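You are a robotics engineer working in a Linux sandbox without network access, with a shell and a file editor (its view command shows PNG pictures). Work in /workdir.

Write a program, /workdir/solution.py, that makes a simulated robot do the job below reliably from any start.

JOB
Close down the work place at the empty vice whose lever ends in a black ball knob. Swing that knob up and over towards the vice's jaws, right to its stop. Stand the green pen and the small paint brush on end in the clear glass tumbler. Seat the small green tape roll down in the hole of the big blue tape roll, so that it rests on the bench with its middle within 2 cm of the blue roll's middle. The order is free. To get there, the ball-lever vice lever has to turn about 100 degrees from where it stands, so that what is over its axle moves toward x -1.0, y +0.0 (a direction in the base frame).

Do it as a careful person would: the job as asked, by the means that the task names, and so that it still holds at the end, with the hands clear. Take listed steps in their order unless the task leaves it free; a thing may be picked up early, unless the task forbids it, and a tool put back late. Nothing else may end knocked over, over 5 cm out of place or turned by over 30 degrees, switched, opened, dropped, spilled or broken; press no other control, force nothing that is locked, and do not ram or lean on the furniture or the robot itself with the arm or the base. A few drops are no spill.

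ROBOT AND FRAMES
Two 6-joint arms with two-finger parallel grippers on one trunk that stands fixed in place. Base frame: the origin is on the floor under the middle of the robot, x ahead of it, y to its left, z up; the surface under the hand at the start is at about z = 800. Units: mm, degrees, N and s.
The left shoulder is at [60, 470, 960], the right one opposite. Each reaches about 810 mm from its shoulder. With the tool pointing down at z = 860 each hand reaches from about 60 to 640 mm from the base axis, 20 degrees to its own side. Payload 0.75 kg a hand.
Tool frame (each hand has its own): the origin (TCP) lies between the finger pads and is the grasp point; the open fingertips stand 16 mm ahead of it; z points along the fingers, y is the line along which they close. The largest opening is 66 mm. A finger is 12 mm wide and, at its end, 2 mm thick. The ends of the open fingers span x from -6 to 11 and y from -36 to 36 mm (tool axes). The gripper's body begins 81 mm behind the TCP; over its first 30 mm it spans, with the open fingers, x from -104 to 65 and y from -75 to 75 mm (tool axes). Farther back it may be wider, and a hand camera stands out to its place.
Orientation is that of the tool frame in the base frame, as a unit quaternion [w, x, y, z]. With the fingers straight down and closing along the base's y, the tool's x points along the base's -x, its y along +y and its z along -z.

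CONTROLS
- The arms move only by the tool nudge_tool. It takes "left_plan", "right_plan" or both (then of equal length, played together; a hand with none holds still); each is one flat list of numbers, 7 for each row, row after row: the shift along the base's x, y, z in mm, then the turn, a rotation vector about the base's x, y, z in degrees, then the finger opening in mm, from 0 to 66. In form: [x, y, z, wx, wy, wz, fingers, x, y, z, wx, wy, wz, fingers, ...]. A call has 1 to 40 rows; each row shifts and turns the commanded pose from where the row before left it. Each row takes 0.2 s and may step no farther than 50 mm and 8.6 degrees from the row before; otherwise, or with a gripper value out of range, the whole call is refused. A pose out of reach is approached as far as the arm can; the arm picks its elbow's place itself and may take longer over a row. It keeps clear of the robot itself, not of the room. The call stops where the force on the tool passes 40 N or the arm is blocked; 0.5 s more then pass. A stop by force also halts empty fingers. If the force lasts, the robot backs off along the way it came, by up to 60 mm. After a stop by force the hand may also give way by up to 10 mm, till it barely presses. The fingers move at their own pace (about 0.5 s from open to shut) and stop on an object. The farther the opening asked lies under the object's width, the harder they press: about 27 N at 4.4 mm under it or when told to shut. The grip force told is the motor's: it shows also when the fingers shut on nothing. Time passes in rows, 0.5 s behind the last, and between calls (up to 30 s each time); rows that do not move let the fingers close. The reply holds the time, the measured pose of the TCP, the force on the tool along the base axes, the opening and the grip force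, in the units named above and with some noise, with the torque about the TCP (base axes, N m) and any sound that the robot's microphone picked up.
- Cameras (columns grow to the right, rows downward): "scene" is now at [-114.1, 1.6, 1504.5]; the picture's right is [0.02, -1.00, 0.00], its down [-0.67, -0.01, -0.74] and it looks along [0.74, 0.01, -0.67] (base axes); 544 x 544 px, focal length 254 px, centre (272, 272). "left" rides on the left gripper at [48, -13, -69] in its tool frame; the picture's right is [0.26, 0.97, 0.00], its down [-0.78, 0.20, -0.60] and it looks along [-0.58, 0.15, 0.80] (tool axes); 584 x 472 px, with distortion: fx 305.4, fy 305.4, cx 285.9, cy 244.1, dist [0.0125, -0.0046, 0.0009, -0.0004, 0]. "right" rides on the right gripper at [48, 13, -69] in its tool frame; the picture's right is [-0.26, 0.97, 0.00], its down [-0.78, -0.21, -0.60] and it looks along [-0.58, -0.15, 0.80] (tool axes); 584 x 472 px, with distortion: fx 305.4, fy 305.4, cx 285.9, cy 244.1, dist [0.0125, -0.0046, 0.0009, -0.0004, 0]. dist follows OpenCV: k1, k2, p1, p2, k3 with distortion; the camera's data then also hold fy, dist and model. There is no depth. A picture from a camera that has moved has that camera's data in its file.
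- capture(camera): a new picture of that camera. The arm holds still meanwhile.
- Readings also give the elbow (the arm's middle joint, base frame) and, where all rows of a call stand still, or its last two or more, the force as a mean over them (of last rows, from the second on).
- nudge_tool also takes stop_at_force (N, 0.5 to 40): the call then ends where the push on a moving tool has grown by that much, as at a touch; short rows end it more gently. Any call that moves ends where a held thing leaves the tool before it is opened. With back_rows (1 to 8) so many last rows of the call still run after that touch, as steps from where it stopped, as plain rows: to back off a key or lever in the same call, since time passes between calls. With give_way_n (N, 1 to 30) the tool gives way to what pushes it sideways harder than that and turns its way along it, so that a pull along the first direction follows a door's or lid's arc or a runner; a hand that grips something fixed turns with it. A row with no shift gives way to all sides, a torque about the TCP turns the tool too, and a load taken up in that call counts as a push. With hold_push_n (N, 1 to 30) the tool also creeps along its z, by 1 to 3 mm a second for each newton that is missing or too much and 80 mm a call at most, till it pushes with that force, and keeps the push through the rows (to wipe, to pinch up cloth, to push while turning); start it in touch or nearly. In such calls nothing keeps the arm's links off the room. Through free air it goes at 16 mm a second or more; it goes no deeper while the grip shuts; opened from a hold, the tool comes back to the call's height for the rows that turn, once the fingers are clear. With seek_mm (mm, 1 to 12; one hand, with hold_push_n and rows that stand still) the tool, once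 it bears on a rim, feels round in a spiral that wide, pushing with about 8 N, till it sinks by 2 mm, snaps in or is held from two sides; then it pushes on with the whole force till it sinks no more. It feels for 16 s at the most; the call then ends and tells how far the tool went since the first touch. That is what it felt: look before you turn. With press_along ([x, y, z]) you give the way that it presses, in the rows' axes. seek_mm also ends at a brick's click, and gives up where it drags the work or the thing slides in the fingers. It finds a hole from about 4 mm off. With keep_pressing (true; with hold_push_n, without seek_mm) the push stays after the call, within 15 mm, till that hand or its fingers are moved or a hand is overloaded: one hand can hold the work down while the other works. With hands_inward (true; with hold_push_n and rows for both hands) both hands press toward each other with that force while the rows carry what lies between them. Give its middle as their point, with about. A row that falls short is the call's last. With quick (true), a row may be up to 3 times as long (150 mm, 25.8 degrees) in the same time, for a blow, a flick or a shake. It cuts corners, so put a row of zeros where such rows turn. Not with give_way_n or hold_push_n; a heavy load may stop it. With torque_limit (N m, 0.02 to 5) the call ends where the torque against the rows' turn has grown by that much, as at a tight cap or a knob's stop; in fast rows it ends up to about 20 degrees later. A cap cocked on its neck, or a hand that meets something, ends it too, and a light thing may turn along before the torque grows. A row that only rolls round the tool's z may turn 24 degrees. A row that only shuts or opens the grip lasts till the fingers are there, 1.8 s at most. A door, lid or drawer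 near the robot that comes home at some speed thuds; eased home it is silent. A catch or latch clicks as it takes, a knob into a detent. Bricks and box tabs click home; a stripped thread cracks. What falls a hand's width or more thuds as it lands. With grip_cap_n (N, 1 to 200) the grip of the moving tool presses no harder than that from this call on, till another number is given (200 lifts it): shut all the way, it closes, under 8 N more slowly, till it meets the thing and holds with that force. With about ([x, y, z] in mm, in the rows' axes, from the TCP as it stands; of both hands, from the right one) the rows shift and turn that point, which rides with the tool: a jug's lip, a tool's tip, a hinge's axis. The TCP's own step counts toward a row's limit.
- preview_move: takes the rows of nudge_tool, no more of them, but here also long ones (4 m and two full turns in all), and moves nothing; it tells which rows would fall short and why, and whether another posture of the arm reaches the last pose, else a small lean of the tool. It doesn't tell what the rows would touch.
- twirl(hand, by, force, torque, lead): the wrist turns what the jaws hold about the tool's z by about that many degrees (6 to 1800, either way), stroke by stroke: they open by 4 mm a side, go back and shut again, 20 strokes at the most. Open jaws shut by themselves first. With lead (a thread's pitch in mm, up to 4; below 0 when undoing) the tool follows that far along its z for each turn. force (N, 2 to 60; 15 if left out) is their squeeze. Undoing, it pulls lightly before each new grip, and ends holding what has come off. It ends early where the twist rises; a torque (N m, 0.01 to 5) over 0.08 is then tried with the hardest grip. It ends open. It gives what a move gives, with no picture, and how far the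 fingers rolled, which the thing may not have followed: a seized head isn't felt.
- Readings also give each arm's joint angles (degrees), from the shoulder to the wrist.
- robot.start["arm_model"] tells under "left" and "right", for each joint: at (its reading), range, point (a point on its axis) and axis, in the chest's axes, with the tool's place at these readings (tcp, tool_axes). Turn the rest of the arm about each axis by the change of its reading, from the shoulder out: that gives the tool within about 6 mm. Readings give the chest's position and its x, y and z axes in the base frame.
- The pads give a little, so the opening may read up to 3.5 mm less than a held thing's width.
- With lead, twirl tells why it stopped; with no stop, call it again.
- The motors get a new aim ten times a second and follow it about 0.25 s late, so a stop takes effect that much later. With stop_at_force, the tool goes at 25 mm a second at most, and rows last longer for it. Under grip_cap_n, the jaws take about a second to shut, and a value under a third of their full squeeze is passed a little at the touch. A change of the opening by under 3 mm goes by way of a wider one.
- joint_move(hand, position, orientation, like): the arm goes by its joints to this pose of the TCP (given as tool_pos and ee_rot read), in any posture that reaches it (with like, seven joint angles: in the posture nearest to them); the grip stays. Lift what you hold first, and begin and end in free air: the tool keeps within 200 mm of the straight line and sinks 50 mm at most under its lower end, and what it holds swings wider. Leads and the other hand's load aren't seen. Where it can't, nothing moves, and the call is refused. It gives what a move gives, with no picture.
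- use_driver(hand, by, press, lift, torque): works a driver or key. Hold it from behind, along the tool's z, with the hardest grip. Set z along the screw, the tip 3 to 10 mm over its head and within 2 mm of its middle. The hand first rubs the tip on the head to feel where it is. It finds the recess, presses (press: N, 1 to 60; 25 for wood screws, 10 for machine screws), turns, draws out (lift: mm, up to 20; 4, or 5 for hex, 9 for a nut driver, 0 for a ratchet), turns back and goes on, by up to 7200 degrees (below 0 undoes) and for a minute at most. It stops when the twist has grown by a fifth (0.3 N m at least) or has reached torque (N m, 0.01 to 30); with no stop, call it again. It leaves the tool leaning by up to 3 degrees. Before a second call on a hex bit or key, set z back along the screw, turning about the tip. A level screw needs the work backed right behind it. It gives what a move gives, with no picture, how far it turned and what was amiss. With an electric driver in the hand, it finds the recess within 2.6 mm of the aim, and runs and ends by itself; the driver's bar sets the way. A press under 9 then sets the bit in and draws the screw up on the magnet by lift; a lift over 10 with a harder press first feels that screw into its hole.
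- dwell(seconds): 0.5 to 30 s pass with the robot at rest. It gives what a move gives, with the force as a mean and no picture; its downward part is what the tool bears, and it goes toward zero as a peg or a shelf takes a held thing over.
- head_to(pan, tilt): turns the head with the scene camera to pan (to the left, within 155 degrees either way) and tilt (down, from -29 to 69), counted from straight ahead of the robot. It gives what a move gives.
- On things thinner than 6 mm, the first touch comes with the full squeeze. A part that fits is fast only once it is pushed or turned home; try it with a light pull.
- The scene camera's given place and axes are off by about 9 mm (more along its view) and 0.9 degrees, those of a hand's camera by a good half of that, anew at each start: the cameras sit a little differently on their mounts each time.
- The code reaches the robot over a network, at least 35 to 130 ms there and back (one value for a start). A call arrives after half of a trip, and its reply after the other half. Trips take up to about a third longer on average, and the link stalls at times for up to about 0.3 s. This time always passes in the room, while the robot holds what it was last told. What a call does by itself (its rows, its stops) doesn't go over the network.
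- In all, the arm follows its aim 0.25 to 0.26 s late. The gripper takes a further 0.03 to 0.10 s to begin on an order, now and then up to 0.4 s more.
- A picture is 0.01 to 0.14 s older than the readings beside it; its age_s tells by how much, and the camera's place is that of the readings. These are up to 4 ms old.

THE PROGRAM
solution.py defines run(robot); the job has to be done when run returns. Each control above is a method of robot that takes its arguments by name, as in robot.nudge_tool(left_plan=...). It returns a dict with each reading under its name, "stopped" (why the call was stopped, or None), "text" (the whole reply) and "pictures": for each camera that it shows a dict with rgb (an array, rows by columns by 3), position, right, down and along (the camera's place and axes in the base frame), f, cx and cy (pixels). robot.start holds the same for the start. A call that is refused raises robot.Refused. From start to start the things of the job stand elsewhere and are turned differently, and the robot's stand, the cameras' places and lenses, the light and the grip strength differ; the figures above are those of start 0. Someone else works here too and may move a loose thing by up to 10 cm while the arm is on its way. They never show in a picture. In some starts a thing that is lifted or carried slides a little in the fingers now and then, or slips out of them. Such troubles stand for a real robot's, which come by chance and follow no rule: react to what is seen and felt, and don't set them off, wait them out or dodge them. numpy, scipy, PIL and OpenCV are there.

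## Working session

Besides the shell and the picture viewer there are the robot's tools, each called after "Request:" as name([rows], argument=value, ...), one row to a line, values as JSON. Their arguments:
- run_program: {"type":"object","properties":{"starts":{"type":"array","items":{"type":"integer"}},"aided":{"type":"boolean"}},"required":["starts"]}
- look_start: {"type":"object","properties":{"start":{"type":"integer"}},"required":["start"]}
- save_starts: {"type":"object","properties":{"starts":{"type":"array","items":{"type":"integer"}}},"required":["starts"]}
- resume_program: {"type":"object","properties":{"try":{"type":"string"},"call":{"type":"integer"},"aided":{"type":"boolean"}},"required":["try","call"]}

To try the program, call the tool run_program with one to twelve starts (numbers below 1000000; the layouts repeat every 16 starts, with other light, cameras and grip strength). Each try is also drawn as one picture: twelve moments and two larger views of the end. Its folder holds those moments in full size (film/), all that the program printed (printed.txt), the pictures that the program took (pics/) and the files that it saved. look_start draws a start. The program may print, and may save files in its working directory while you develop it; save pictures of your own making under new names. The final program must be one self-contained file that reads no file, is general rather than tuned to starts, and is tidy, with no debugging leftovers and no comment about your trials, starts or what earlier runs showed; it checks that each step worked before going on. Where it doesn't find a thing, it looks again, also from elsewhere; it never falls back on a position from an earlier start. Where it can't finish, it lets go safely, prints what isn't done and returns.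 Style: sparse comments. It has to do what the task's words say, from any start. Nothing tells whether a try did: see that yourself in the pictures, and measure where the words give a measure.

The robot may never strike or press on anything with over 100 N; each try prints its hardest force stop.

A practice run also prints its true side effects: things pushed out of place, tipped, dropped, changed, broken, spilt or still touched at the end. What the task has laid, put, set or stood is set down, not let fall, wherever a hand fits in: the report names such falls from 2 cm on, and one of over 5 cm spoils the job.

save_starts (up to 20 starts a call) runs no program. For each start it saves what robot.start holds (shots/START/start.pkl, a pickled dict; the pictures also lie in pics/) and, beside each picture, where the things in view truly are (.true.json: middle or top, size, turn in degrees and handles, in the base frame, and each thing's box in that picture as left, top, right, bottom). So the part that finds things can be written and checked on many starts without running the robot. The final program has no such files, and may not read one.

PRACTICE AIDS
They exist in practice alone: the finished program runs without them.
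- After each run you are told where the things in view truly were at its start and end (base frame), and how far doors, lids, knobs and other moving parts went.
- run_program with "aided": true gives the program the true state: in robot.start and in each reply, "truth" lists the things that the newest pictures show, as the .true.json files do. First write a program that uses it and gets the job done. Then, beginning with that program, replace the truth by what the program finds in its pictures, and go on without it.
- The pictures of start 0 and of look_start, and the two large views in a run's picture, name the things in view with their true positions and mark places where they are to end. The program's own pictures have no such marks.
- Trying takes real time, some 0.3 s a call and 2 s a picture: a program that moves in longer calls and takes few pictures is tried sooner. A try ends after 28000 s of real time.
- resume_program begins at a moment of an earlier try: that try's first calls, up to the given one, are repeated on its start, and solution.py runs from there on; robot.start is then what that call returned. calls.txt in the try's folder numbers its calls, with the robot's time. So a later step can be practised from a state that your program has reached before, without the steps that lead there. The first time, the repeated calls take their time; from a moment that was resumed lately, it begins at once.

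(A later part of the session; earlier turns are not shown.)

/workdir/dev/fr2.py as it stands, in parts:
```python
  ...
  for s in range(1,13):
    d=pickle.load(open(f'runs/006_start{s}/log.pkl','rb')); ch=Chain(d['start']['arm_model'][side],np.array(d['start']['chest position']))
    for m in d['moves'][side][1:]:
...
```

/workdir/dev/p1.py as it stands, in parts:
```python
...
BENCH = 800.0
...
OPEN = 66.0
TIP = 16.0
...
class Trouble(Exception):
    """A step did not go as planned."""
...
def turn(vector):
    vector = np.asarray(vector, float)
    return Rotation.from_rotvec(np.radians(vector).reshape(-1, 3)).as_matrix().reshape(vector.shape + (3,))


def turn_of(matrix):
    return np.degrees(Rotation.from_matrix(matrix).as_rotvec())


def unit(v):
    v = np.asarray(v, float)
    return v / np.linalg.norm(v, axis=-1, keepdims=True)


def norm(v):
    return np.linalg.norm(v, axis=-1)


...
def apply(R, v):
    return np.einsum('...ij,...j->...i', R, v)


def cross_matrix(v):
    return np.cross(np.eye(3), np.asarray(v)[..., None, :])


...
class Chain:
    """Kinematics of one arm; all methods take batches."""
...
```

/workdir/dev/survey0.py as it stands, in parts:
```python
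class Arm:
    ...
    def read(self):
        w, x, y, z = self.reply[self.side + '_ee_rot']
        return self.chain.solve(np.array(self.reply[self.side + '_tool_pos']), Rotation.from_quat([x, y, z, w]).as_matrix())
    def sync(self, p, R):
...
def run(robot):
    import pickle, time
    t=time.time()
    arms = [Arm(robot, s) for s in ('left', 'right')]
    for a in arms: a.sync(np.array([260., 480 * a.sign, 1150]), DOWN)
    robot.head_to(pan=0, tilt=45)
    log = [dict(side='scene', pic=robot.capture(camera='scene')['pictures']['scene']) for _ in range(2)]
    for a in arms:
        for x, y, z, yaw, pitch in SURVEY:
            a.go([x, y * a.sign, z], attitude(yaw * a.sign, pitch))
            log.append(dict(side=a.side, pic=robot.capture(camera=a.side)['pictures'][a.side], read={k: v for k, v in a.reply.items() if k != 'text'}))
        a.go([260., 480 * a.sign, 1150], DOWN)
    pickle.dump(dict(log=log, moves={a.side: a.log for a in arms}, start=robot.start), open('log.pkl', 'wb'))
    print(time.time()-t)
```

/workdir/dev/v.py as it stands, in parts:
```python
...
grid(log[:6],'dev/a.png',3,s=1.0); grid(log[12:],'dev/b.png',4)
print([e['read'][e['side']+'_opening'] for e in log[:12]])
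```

View /workdir/dev/a.png

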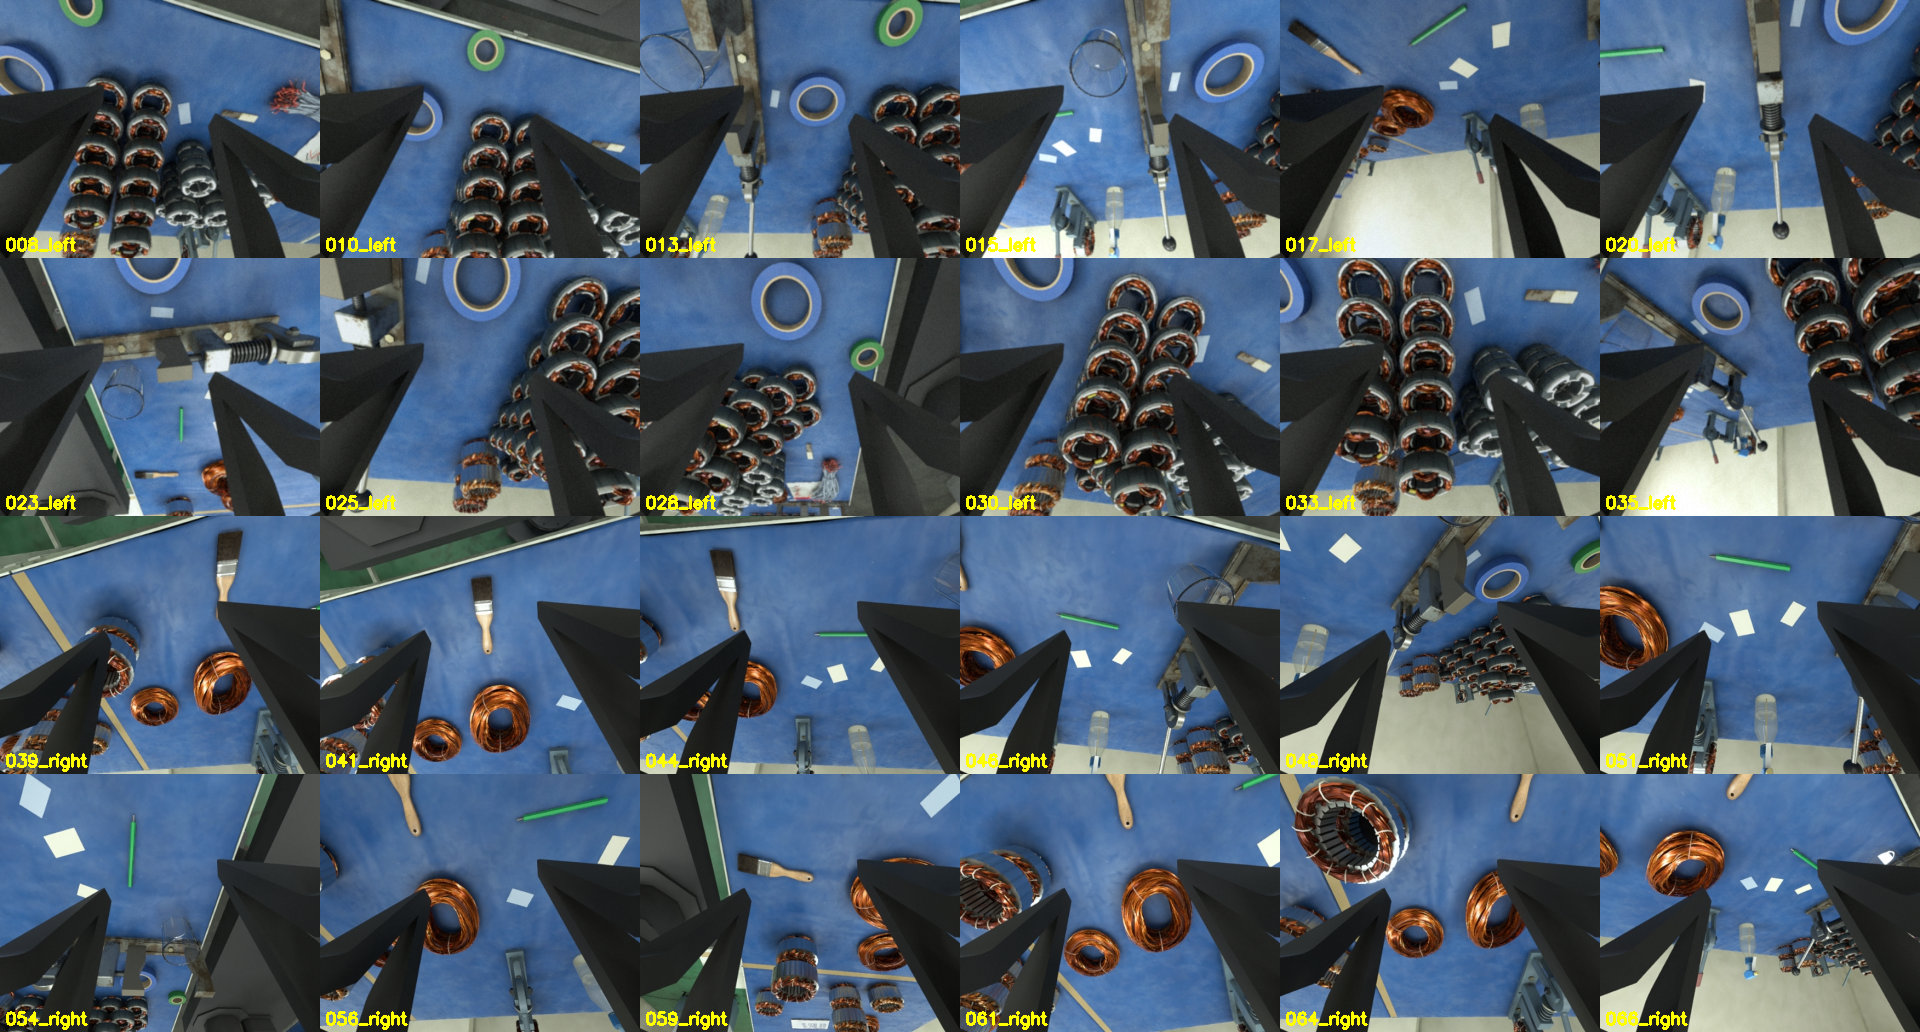

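```bash
cd /workdir; cat > dev/p2.py <<'E'

# ---------------------------------------------------------------- pictures

FINGER = np.array([[x, y, z] for xs, ys, z in [((-6, 6), (0, 2), TIP), ((-25, 26), (0, 27), -40), ((-30, 20), (0, 27), -55)]
                   for x in xs for y in ys], float)


class View:
    """A picture with the pose of its camera: origin C and axes R (right, down, along)."""

    def __init__(self, picture, arm=None):
        self.rgb = np.asarray(picture['rgb'], np.float32)
        self.f, self.centre = picture['f'], np.array([picture['cx'], picture['cy']])
        self.dist = np.array(picture.get('dist', np.zeros(5)), float)
        self.C = np.array(picture['position'], float)
        self.R = Rotation.from_matrix(np.c_[picture['right'], picture['down'], picture['along']]).as_matrix()
        self.told = self.C, self.R
        self.arm = arm
        self.free = np.ones(self.rgb.shape[:2], bool)
        r, g, b = np.moveaxis(cv2.GaussianBlur(self.rgb, (0, 0), 0.7), 2, 0)
        self.light = (r + g + b) / 3
        self.blue = (b - r) / (b + r + 25)
        self.green = (g - np.maximum(r, b)) / (g + 25)
        if arm:
            tool = self.R @ arm.mount[1].T
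            self.q = arm.chain.solve(self.C - tool @ arm.mount[0], tool)
            self.opening = arm.opening
            self.place()

    def place(self):
        self.C, self.R = self.arm.camera(self.q)
        self.free = self.arm.open_view(self, self.opening)

    def pixels(self, local):
        depth = np.maximum(local[..., 2], 1e-3)
        x, y = np.clip(local[..., 0] / depth, -9, 9), np.clip(local[..., 1] / depth, -9, 9)
        k1, k2, p1, p2, _ = self.dist
        r = np.minimum(x * x + y * y, 3)
        scale = 1 + k1 * r + k2 * r * r
        return self.centre + self.f * np.stack([x * scale + 2 * p1 * x * y + p2 * (r + 2 * x * x),
                                                y * scale + 2 * p2 * x * y + p1 * (r + 2 * y * y)], -1)

    def project(self, points):
        return self.pixels((points - self.C) @ self.R)

    def flat(self, pixels):
        scaled = ((np.asarray(pixels, float) - self.centre) / self.f).reshape(-1, 1, 2)
        return cv2.undistortPoints(scaled, np.eye(3), self.dist).reshape(-1, 2)

    def rays(self, pixels):
        flat = self.flat(pixels)
        return unit(np.c_[flat, np.ones(len(flat))] @ self.R.T)

    def onto(self, pixels, z):
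        rays = self.rays(pixels)
        return self.C + rays * ((z - self.C[2]) / np.minimum(rays[:, 2], -1e-3))[:, None]

    def sample(self, image, pixels):
        """Values at the pixels; NaN outside the picture and behind the fingers."""
        shown = np.where(self.free, image, np.nan).astype(np.float32)
        flat = pixels.reshape(-1, 2).astype(np.float32)
        flat = np.resize(flat, (len(flat) // 1024 + 1, 1024, 2))
        values = cv2.remap(shown, flat, None, cv2.INTER_LINEAR, borderValue=np.nan)
        return values.ravel()[:pixels.size // 2].reshape(pixels.shape[:-1])

    def at(self, image, points):
        return self.sample(image, self.project(points))


def finger_corners(views):
    """Pixels of the two fingertips' near corners, from pictures that differ only in the background."""
    finger = np.percentile([v.blue for v in views], 75, axis=0)
    limit = np.percentile(finger, 80) * 0.55
    labels, _ = ndimage.label(ndimage.binary_opening(finger < limit, iterations=1))
    corners = []
    for inward in (1, -1):
        rim = labels[200:, :3] if inward > 0 else labels[200:, -3:]
        rows, columns = np.nonzero(labels == np.bincount(rim[rim > 0]).argmax())
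        own = inward * (columns - labels.shape[1] / 2) < 0
        rows, columns = rows[own], columns[own]
        best = np.argsort(rows - 0.7 * inward * columns)[:2]
        corners.append([columns[best].mean() + 0.5 * inward, rows[best].mean() - 1])
    return np.array(corners)


def match_features(views):
    sift = cv2.SIFT_create(contrastThreshold=0.012, enable_precise_upscale=True)
    spots, marks = [], []
    for v in views:
        grey = cv2.cvtColor(v.rgb.astype(np.uint8), cv2.COLOR_RGB2GRAY)
        keys, d = sift.detectAndCompute(grey, ndimage.binary_erosion(v.free, iterations=4).astype(np.uint8))
        spots.append(v.flat([k.pt for k in keys]))
        marks.append(np.sqrt(d / d.sum(1, keepdims=True)))
    first = np.cumsum([0] + [len(s) for s in spots])
    links = []
    for i, j in zip(*np.triu_indices(len(views), 1)):
        alike = marks[i] @ marks[j].T
        best = alike.argmax(1)
        second, top = 1 - np.partition(alike, -2, axis=1)[:, -2:].T
        good = np.nonzero((alike.argmax(0)[best] == np.arange(len(best))) & (top < 0.6 * second))[0]
        links.append(np.c_[first[i] + good, first[j] + best[good]])
    return np.repeat(np.arange(len(views)), np.diff(first)), np.vstack(spots), np.vstack(links)


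def meet(origins, rays, tolerance):
    """The point nearest to most of the rays, and by what angle each misses it."""
    across = np.eye(3) - rays[:, :, None] * rays[:, None, :]
    weight = np.ones(len(rays))
    for _ in range(5):
        M = across * weight[:, None, None]
        point = np.linalg.solve(M.sum(0) + 1e-9 * np.eye(3), apply(M, origins).sum(0))
        miss = norm(unit(point - origins) - rays)
        weight = 1 / (1 + (2 * miss / tolerance) ** 2)
    return point, miss


def landmarks(views, owner, spots, links, tolerance):
    """Points seen in three or more views: their places, and (spot, point) for each sighting."""
    C, R = np.array([v.C for v in views])[owner], np.array([v.R for v in views])[owner]
    rays = unit(apply(R, np.c_[spots, np.ones(len(spots))]))
    a, b = links.T
    links = links[np.abs((unit(np.cross(rays[a], C[b] - C[a])) * rays[b]).sum(1)) < tolerance]
    graph = sparse.coo_matrix((np.ones(len(links)), links.T), shape=(len(spots),) * 2)
    group = sparse.csgraph.connected_components(graph, directed=False)[1]
    points, sightings = [], []
    for g in np.nonzero(np.bincount(group) >= 3)[0]:
        members = np.nonzero(group == g)[0]
        point, miss = meet(C[members], rays[members], tolerance)
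        members = members[miss < tolerance]
        if len(set(owner[members])) >= 3 and np.ptp(rays[members], axis=0).max() > 0.15 \
                and abs(point[2] - BENCH - 110) < 160 and norm(point - C[members]).min() > 80:
            sightings += [(m, len(points)) for m in members]
            points.append(point)
    if len(points) < 40:
        raise Trouble('too few landmarks to calibrate the arms')
    return np.array(points), np.array(sightings)


def calibrate(views, arms):
    """Bundle adjustment of each arm's joint offsets, footing and camera mount. Returns the landmarks."""
    corners = {}
    for arm in arms:
        own = [v for v in views if v.arm is arm]
        corners[arm] = own[0].flat(finger_corners(own))
        arm.error[12:15] = least_squares(lambda e: arm.corner_misfit(np.r_[e, 0, 0, 0], corners[arm]), np.zeros(3)).x
        for v in own:
            v.place()
    owner, spots, links = match_features(views)
    count, size = len(views), len(ERROR_SPREAD)
    spread = np.r_[np.tile(ERROR_SPREAD, len(arms)), np.concatenate([[0.4] * 3 + [0.1] * 3 if v.arm else [12] * 3 + [1] * 3 for v in views])]
    state = np.r_[np.concatenate([arm.error for arm in arms]), np.zeros(6 * count)]
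    own_part = size * len(arms)

    def settle():
        """Poses the views from the state; returns how their poses change with it."""
        chain = np.c_[np.zeros((6 * count, own_part)), np.eye(6 * count)]
        for k, arm in enumerate(arms):
            arm.error = state[size * k:size * (k + 1)].copy()
            index = [i for i, v in enumerate(views) if v.arm is arm]
            for i, slope in zip(index, arm.camera_slopes(np.array([views[i].q for i in index]))):
                chain[6 * i:6 * i + 6, size * k:size * (k + 1)] = slope
        for v, extra in zip(views, state[own_part:].reshape(-1, 6)):
            C, R = v.arm.camera(v.q) if v.arm else v.told
            v.C, v.R = C + extra[:3], turn(extra[3:]) @ R
        return sparse.csr_matrix(chain)

    for tolerance in (0.08, 0.05, 0.025, 0.012, 0.008):
        points, sightings = landmarks(views, owner, spots, links, tolerance)
        seen, which = sightings.T
        cam = owner[seen]
        columns = np.c_[6 * cam[:, None] + np.arange(6), 6 * count + 3 * which[:, None] + np.arange(3)]
        for _ in range(6):
            chain = settle()
            C, R = np.array([v.C for v in views])[cam], np.array([v.R for v in views])[cam]
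            arm_of = points[which] - C
            local = apply(np.swapaxes(R, 1, 2), arm_of)
            flat = local[:, :2] / local[:, 2:]
            miss = flat - spots[seen]
            weight = 500 / np.sqrt(1 + (norm(miss) * 4 / tolerance) ** 2)
            D = np.concatenate([np.tile(np.eye(2), (len(flat), 1, 1)), -flat[:, :, None]], 2)
            by_point = D @ np.swapaxes(R, 1, 2) * (weight / local[:, 2])[:, None, None]
            J = np.concatenate([-by_point, np.radians(by_point @ cross_matrix(arm_of)), by_point], 2)
            A = sparse.csr_matrix((J.ravel(), (np.repeat(np.arange(2 * len(J)), 9), np.repeat(columns, 2, 0).ravel())))
            A = A @ sparse.block_diag([chain, sparse.identity(points.size)])
            H, pull = np.diag(spread ** -2.0), state / spread ** 2
            for k, arm in enumerate(arms):
                part = slice(size * k + 12, size * (k + 1))
                misfit = arm.corner_misfit(state[part], corners[arm])
                slope = np.array([arm.corner_misfit(state[part] + 0.01 * e, corners[arm]) - misfit for e in np.eye(6)]) / 0.01
                H[part, part] += slope @ slope.T
                pull[part] += slope @ misfit
            H = A.T @ A + sparse.block_diag([H, 1e-4 * sparse.identity(points.size)])
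            step = spsolve(H.tocsc(), A.T @ (miss * weight[:, None]).ravel() + np.r_[pull, np.zeros(points.size)])
            state = state - step[:len(state)]
            points = points - step[len(state):].reshape(-1, 3)
    settle()
    for v in views:
        if v.arm:
            v.free = v.arm.open_view(v, v.opening)
    return points, np.bincount(which), np.bincount(cam), state[own_part:].reshape(-1, 6), np.median(norm(miss)) * 300

E
cat > dev/p3.py <<'E'

# Joint offsets, shift and tilt of the arm's foot, shift and tilt of its camera.
ERROR_SPREAD = np.array([1.5, 1, 1, 3, 3, 3, 3, 3, 3, 0.15, 0.15, 0.15, 6, 6, 6, 0.5, 0.5, 0.5])


class Arm:
    def __init__(self, robot, side):
        self.robot, self.side = robot, side
        self.sign = 1 if side == 'left' else -1
        self.reply = robot.start
        self.chain = Chain(robot.start['arm_model'][side], np.array(robot.start['chest position']))
        self.error = np.zeros(len(ERROR_SPREAD))
        p, R = self.chain.pose(self.q)
        camera = View(robot.start['pictures'][side])
        self.mount = R.T @ (camera.C - p), R.T @ camera.R

    @property
    def q(self):
        w, x, y, z = self.reply[self.side + '_ee_rot']
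        return self.chain.solve(np.array(self.reply[self.side + '_tool_pos']), Rotation.from_quat([x, y, z, w]).as_matrix())

    @property
    def opening(self):
        return self.reply[self.side + '_opening']

    def pose(self, q=None, error=None):
        """The true pose of the tool at these joint readings."""
        error = self.error if error is None else error
        p, R = self.chain.pose((self.q if q is None else q) + error[:6])
        foot, tilt = self.chain.points[1], turn(error[9:12])
        return (p - foot) @ tilt.T + foot + error[6:9], tilt @ R

    def solve(self, p, R):
        foot, tilt = self.chain.points[1], turn(self.error[9:12])
        return self.chain.solve((p - foot - self.error[6:9]) @ tilt + foot, tilt.T @ R) - self.error[:6]

    def lens(self, error=None):
        error = self.error[12:] if error is None else error
        return self.mount[0] + error[:3], turn(error[3:]) @ self.mount[1]

    def camera(self, q, error=None):
        error = self.error if error is None else error
        (p, R), (offset, axes) = self.pose(q, error), self.lens(error[12:])
        return p + R @ offset, R @ axes

    def camera_slopes(self, q):
        C, R = self.camera(q)
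        changed = [self.camera(q, self.error + 0.01 * e) for e in np.eye(len(self.error))]
        return np.stack([np.c_[c - C, turn_of(r @ np.swapaxes(R, 1, 2))] for c, r in changed], -1) / 0.01

    def corner_misfit(self, error, corners):
        offset, axes = self.lens(error)
        local = (np.array([[5, -OPEN / 2, TIP], [5, OPEN / 2, TIP]]) - offset) @ axes
        return 300 * (local[:, :2] / local[:, 2:] - corners).ravel()

    def open_view(self, view, opening):
        """The part of a hand camera's picture that the fingers leave free."""
        hidden = np.zeros(view.rgb.shape[:2], np.uint8)
        offset, axes = self.lens()
        for side in (-1, 1):
            local = ((FINGER + [0, opening / 2, 0]) * [1, side, 1] - offset) @ axes
            outline = cv2.convexHull(view.pixels(local).astype(np.int32))
            cv2.fillConvexPoly(hidden, outline, 1)
            cv2.polylines(hidden, [outline], True, 1, 7)
        return hidden == 0

E
cat > dev/off.py <<'E'
import pickle,numpy as np,json,sys,time,os
import cv2
np.set_printoptions(precision=2,suppress=True,linewidth=200)
def truth(s):
    T={}
    for c in ['scene','left','right']:
        for t in json.load(open(f'shots/{s%16}/pics/000_{c}.true.json'))['things']: T.setdefault(t['name'],t)
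    return T
def load(S,s):
    d=pickle.load(open(f'runs/006_start{s}/log.pkl','rb'))
    class R: start=d['start']
    arms={k:S.Arm(R,k) for k in ['left','right']}
    pic=dict(d['log'][0]['pic']); pic['rgb']=(d['log'][0]['pic']['rgb'].astype(float)+d['log'][1]['pic']['rgb'])/2
    views=[S.View(pic)]
    for e in d['log'][2:]:
        arms[e['side']].reply=e['read']; views.append(S.View(e['pic'],arms[e['side']]))
    return views,list(arms.values())
E
cat dev/p1.py dev/p2.py dev/p3.py > dev/core.py
cat > dev/t.py <<'E'
from off import *
import core as S
for s in map(int,sys.argv[1:]):
    views,arms=load(S,s); t=time.time()
    P,n,nc,extra,med=S.calibrate(views,arms)
    print(s,len(P),'t %.1f'%(time.time()-t),'med %.2f'%med,nc,'extra',extra[1:].std(0),'scene',extra[0])
    for a in arms: print('   ',a.error)
    z=P[:,2]; print('   zhist',np.histogram(z,np.arange(790,815,1))[0])
    pickle.dump(([(v.C,v.R) for v in views],[a.error for a in arms],P,n),open(f'dev/cal{s}.pkl','wb'))
ims=[]
for v in [views[3],views[15]]:
    im=v.rgb[...,::-1].copy(); im[~v.free]+=[0,0,90]; ims.append(im)
cv2.imwrite('dev/a.png',np.hstack(ims))
E
python3 dev/t.py 1 2 3 4 5 6 7 8 9 10 11 12
```

```text
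1 183 t 5.4 med 0.30 [33 14 21 29 43 23 26 16 10  3 11 10 15 27 29 46 42 40 49 13 46 17 21 20 30] extra [0.16 0.14 0.15 0.03 0.05 0.04] scene [13.58 -1.42 10.46 -0.1  -0.52  0.49]
    [-1.19 -0.09  0.22  1.18  0.55 -1.17 -0.02  2.73 -0.37 -0.05 -0.13  0.01 -4.62  0.44 -3.9  -0.33  0.54 -0.57]
    [-0.66 -0.25 -0.46  4.35 -2.45  0.53 -0.84 -2.64 -0.26  0.06  0.11 -0.01 -1.06 -5.66  7.26  0.17  0.49  0.21]
   zhist [ 1  2  2  2  1  7  7 11 14 14  4  7  5  5  3  2  1  3  2  3  5  5  6  7]
2 176 t 6.3 med 0.25 [34 40 34 25 27 21 22  8 31 27 41 31 28 13 34 22 27  8 19 16 35  8 28 18 25] extra [0.13 0.17 0.14 0.02 0.03 0.04] scene [16.38 -5.44 -5.19 -0.63  0.4   0.29]
    [-0.39 -0.02  0.36  0.43 -1.34  0.7  -0.07  0.48  0.5   0.   -0.06  0.    2.27 -0.54 -6.25  0.    0.65 -0.18]
    [ 0.52  0.1  -0.14 -0.75 -2.16 -3.23 -0.96 -0.14 -0.17 -0.01  0.03  0.01  3.73  7.47 -7.84 -0.48  0.56  0.03]
   zhist [ 0  0  3  5  6  8  3  7 12  6  3  7 11  5  4  6  1  4  2  2  3  5  4  2]
3 119 t 4.3 med 0.29 [25  9 11 18 41 23 26  5 16 11 10  4 12 15 17 31 30 22 34  6 17  3 10  9 13] extra [0.1  0.08 0.1  0.03 0.05 0.02] scene [11.78 -2.3  -3.47  0.41  1.06  0.68]
    [-0.04  0.72 -0.4  -2.48  2.39 -0.47  0.12  0.89 -0.01  0.   -0.08  0.   -7.24  0.38 -4.72 -0.08  0.43 -0.34]
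    [ 0.33  0.36 -0.81  1.08 -1.17  5.02 -0.86 -0.75  0.23 -0.01  0.04  0.   -5.33  0.39  0.51 -0.23  0.61  0.24]
   zhist [3 0 4 4 6 3 5 7 5 1 1 3 3 2 2 2 1 1 2 4 6 2 0 0]
4 136 t 5.5 med 0.29 [18 14 19 34 40 21 22 20 14  7  5  7 17 11 15 34 28 39 29 14 21  5  9  3 19] extra [0.12 0.12 0.15 0.04 0.07 0.04] scene [-1.61  9.84 -5.57 -0.1  -0.03  0.89]
    [ 0.1  -0.12  0.47 -0.63  1.06 -0.03  0.15 -0.19 -0.15 -0.05 -0.17 -0.   -4.86  2.2  -3.47 -0.04  0.19 -0.48]
    [-1.01 -0.06 -0.65  2.7   2.09  0.08 -0.05 -0.43  0.51  0.08  0.17 -0.01  1.88 -4.7   1.63 -0.03  0.52  0.21]
   zhist [0 1 0 2 0 3 2 3 9 6 7 6 1 2 2 2 4 6 1 4 8 7 5 2]
5 170 t 5.7 med 0.30 [35 30 32 30 28 21 20  5 25 27 29 24  6 20 40 41 27  7 33  8 49 15 41 16 19] extra [0.14 0.2  0.14 0.04 0.04 0.03] scene [ 3.61 -5.59  3.81  0.33  1.1   0.27]
    [ 1.54  0.2  -0.2  -4.38 -0.6   4.42 -0.12 -1.46 -1.11  0.06  0.05 -0.02 -9.12  4.1   1.48  0.57  0.83  0.21]
    [ 0.65  0.12  0.22 -2.53  0.12  0.97 -0.1   1.82  0.86 -0.03 -0.08  0.01 -3.26  1.54 -6.91  0.4  -0.02  0.24]
   zhist [ 3  3  4  5  3  6  9 10  5  7 10  9  1  2  8  4  5  6  3  1  0  1  1  1]
6 160 t 3.8 med 0.25 [12 13 17 26 38 28 28 14 17 13 12 11 17 21 27 50 45 30 33  9 29 16 13 14 26] extra [0.13 0.15 0.12 0.04 0.05 0.04] scene [10.79 -2.52 -5.62  0.05  0.69  0.03]
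    [ 0.16 -0.05 -0.21 -1.37  0.4   0.15 -0.43  0.84 -0.53 -0.1   0.07 -0.   -1.7  -0.75  0.6  -0.1   1.11 -0.52]
    [ -0.39   0.19  -0.18   1.87  -0.9   -5.2   -0.25  -0.68   0.9    0.13  -0.1   -0.   -10.43  -0.9    1.57   0.3    0.63   0.31]
   zhist [ 1  0  0  5  7  7  7  4  9  9  5  2  6  2  2  3  3  5  4  2  4  1  2 10]
7 124 t 3.4 med 0.28 [24 10 19 28 34 16 20 19 15 11  9  8 12 11 15 30 32 21 22  6 12  6  9 10 11] extra [0.12 0.12 0.13 0.04 0.05 0.03] scene [ 7.1   4.06  7.71 -0.35  0.14  0.19]
    [-0.34  0.35 -0.18  0.97  0.28  1.8   0.11 -0.72  0.25 -0.07 -0.09  0.   -2.45  2.   -0.6   0.04  0.52 -0.29]
    [ 0.83  0.24 -0.53 -3.09  0.4  -0.23 -0.56  0.46 -0.73  0.06  0.07  0.01 -9.73 -2.54  6.97 -0.12  0.28  0.35]
   zhist [ 1  3  2  1  3  2  7  5  1  4  4  1  1  4  5  3  1  4  1  0  1 10  2  2]
8 153 t 5.3 med 0.31 [29 11 11 25 34 30 22  7 14 10 12  7 13 11 21 49 33 30 32 12 36 12 20 15 29] extra [0.11 0.09 0.1  0.03 0.04 0.04] scene [ 0.59  4.78  1.48  0.63  0.18 -0.3 ]
    [ 1.36  0.48 -0.08 -2.76 -2.14 -0.96 -0.65 -0.76  0.14  0.01 -0.   -0.01 -2.83 -0.59 -2.97  0.16 -0.14 -0.26]
    [-0.31  0.66 -0.04 -1.13  1.1  -0.84  0.61  0.47 -0.23 -0.02 -0.   -0.   -2.03 -2.89 -2.58 -0.19  0.37  0.2 ]
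   zhist [2 3 4 1 8 5 6 5 3 6 5 3 7 8 1 2 0 2 0 1 2 1 0 2]
9 195 t 4.3 med 0.24 [26 11 45 62 56 16 46 48 38 63 16  3 17 14  9 32 40 19 39 12 28 12 14 13 26] extra [0.18 0.29 0.17 0.04 0.05 0.04] scene [ 8.28  2.89 -4.8   0.09  0.45 -0.39]
    [-1.49 -0.18  0.03  5.34  0.01  2.39 -0.31  2.69  0.05 -0.07  0.04  0.01 -0.49 -6.4  -0.72  0.14  0.11 -0.24]
    [-0.68 -0.27  0.37  1.61  1.21  0.67 -0.21 -2.87  0.25  0.08 -0.06 -0.01 -2.62  0.82  3.26 -0.45  0.76  0.1 ]
   zhist [ 1  0  2  1  1  2  5  4  4  8 11  6  7  3  3  3  4  2  7  6  3  5  3  5]
10 171 t 4.3 med 0.25 [34 34 27 14 21 20 18  5 20 17 28 19 18 20 38 36 24  8 25  7 56 26 44 29 21] extra [0.1  0.15 0.13 0.04 0.04 0.03] scene [-17.14   0.65  10.33   0.25   0.8   -0.33]
    [ 0.2  -0.18  0.21  1.09 -0.49 -4.03  0.49  1.14  1.5  -0.1   0.02 -0.   -5.12  0.9   1.05 -0.41  0.34 -0.01]
    [ 0.79 -0.03 -0.21 -3.76  2.71  1.11  0.58 -1.18 -2.14  0.02 -0.02  0.01  6.98  2.27 -7.37 -0.75  0.47  0.01]
   zhist [ 6  1  5  7  5 17 13  6  6  6  9  3  6  6  9  6  3  1  3  1  0  0  0  3]
11 170 t 5.3 med 0.28 [21 38 28 18 19 19 18 10 29 27 31 27 15 25 27 39 23  7 24 19 45 10 46 32 28] extra [0.19 0.19 0.16 0.04 0.05 0.04] scene [-6.71 -3.71 10.54  0.11  0.15 -0.32]
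    [ 0.13  0.08  0.01 -1.32  0.03 -0.37 -0.2   0.64 -0.67 -0.13  0.19 -0.   -2.89 -0.1   9.73  0.24  0.72 -0.24]
    [-0.97  0.04  0.58  3.74 -1.19 -2.89  0.61 -0.4   0.03  0.13 -0.19 -0.01 -8.03 -2.9   8.11 -0.1   0.42  0.  ]
   zhist [ 3  3  4  7  4  5 10  4  7  4  2 12 10  5  5  2  3  2  2  4  2  2  0  2]
12 208 t 4.5 med 0.28 [31 29 20 23 24 28 25 16 34 35 35 24 17 25 35 55 30 11 37 14 66 29 47 19 24] extra [0.12 0.23 0.16 0.04 0.05 0.05] scene [-4.51 -0.33 -1.42  0.22 -0.28 -0.2 ]
    [ 0.15 -0.03 -0.45  2.28 -1.03 -3.8  -0.39  2.3  -1.77 -0.14  0.05 -0.    6.3   0.76 -6.35  0.13  0.3  -0.28]
    [-1.58 -0.13  0.07  2.78  3.23  5.47  0.67 -2.28  1.86  0.21 -0.04 -0.02  1.53 -0.68 -3.19 -0.1   0.49  0.5 ]
   zhist [ 0  0  1  1  0  0  8  5  6  7  7 20 20 14  1  2  2  5  4  4  2  5  6  7][ WARN:0@60.913] global loadsave.cpp:1063 imwrite_ Unsupported depth image for selected encoder is fallbacked to CV_8U.
```

View /workdir/dev/a.png

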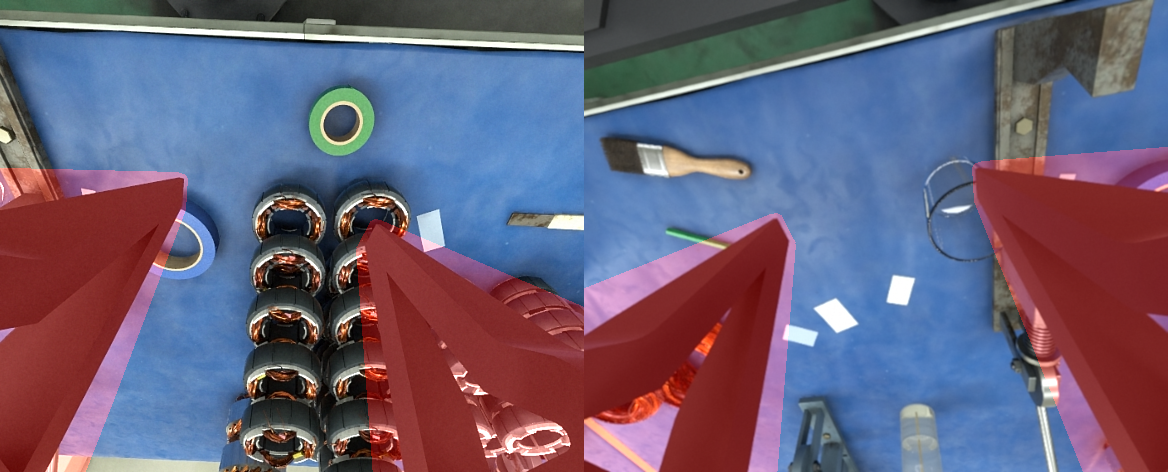

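```bash
cd /workdir; ls; ls dev runs; cat dev/p1.py
```

```text
dev
pics
runs
shots
solution.py
start0
dev:
a.png
b.png
ba.py
base0.py
cal1.pkl
cal10.pkl
cal11.pkl
cal12.pkl
cal2.pkl
cal3.pkl
cal4.pkl
cal5.pkl
cal6.pkl
cal7.pkl
cal8.pkl
cal9.pkl
core.py
fit.py
fkchk.py
fr.py
fr2.py
geo.py
m0.png
m1.png
m2.png
m3.png
mask.png
mont.py
off.py
ortho0.py
p1.py
p2.py
p3.py
sfm.py
sheet.py
survey0.py
t.py
tab.py
tips.py
v.py

runs:
002_start1
003_start0
004_start0
004_start16
005_start0
006_start1
006_start10
006_start11
006_start12
006_start2
006_start3
006_start4
006_start5
006_start6
006_start7
006_start8
006_start9
"""Closes down the work place: tape roll into tape roll, brush and pen into the tumbler, vice lever over."""
import cv2
import numpy as np
from scipy import ndimage, sparse
from scipy.optimize import least_squares
from scipy.sparse.linalg import spsolve
from scipy.spatial.transform import Rotation

BENCH = 800.0
UP = np.array([0.0, 0.0, 1.0])
DOWN = np.diag([-1.0, 1.0, -1.0])
OPEN = 66.0
TIP = 16.0
JOINTS = [0, 1, 3, 4, 5, 6]


class Trouble(Exception):
    """A step did not go as planned."""


# ---------------------------------------------------------------- geometry

def turn(vector):
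    vector = np.asarray(vector, float)
    return Rotation.from_rotvec(np.radians(vector).reshape(-1, 3)).as_matrix().reshape(vector.shape + (3,))


def turn_of(matrix):
    return np.degrees(Rotation.from_matrix(matrix).as_rotvec())


def unit(v):
    v = np.asarray(v, float)
    return v / np.linalg.norm(v, axis=-1, keepdims=True)


def norm(v):
    return np.linalg.norm(v, axis=-1)


def heading(yaw):
    a = np.radians(yaw)
    return np.stack([np.cos(a), np.sin(a), np.zeros_like(a)], -1)


def bearing(v):
    return np.degrees(np.arctan2(v[..., 1], v[..., 0]))


def attitude(yaw, pitch=0.0):
    """Fingers down, the camera looking towards yaw, then swung up that way by pitch."""
    yaw, pitch = np.broadcast_arrays(np.asarray(yaw, float), np.asarray(pitch, float))
    return turn(yaw[..., None] * UP) @ turn(pitch[..., None] * [0, -1, 0]) @ DOWN


def apply(R, v):
    return np.einsum('...ij,...j->...i', R, v)


def cross_matrix(v):
    return np.cross(np.eye(3), np.asarray(v)[..., None, :])


def grid(*axes):
    return [a.ravel() for a in np.meshgrid(*axes, indexing='ij')]


class Chain:
    """Kinematics of one arm; all methods take batches."""

    def __init__(self, model, chest):
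        self.axes = unit(np.array(model['axis'])[JOINTS])
        self.points = np.array(model['point'])[JOINTS] + chest
        self.tcp, self.tool = np.array(model['tcp']) + chest, np.array(model['tool_axes']).T
        self.tcp, self.tool, self.axes, self.points = self.frames(-np.array(model['at'])[JOINTS])
        self.low, self.high = np.array(model['range'])[JOINTS].T

    def frames(self, q):
        R, t, axes, points = np.eye(3), np.zeros(np.shape(q)[:-1] + (3,)), [], []
        for j, (axis, point) in enumerate(zip(self.axes, self.points)):
            step = turn(q[..., j, None] * axis)
            t = t + apply(R, point - step @ point)
            R = R @ step
            axes.append(R @ axis)
            points.append(R @ point + t)
        return R @ self.tcp + t, R @ self.tool, np.stack(axes, -2), np.stack(points, -2)

    def pose(self, q):
        return self.frames(q)[:2]

    def solve(self, p, R):
        """Joint angles with the elbow up and the wrist bent down; NaN where out of reach."""
        shoulder, elbow, wrist = self.points[[1, 2, 4]]
        upper, fore = elbow - shoulder, wrist - elbow
        a, b = norm(upper), norm(fore)
        d = p - R @ (self.tool.T @ (self.tcp - wrist)) - shoulder
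        reach = (norm(d) ** 2 - a * a - b * b) / (2 * a * b)
        bend = np.arccos(np.clip(reach, -1, 1))
        rise = np.arctan2(d[..., 2], norm(d[..., :2])) + np.arctan2(b * np.sin(bend), a + b * np.cos(bend))
        q = np.zeros(d.shape[:-1] + (6,))
        q[..., 0] = bearing(d) * self.axes[0, 2]
        q[..., 1] = np.degrees(np.arctan2(upper[2], upper[0]) - rise)
        q[..., 2] = np.degrees(np.arctan2(fore[2], fore[0]) - rise + bend) - q[..., 1]
        basis = np.c_[self.axes[3], self.axes[4], np.cross(self.axes[3], self.axes[4])]
        M = basis.T @ self.tool @ np.swapaxes(self.pose(q)[1], -1, -2) @ R @ self.tool.T @ basis
        q[..., 3] = np.degrees(np.arctan2(M[..., 1, 0], -M[..., 2, 0]))
        q[..., 4] = np.degrees(np.arccos(np.clip(M[..., 0, 0], -1, 1)))
        q[..., 5] = np.degrees(np.arctan2(M[..., 0, 1], M[..., 0, 2])) * np.sign(self.axes[3] @ self.axes[5])
        return np.where(np.abs(reach)[..., None] < 1, q, np.nan)
```

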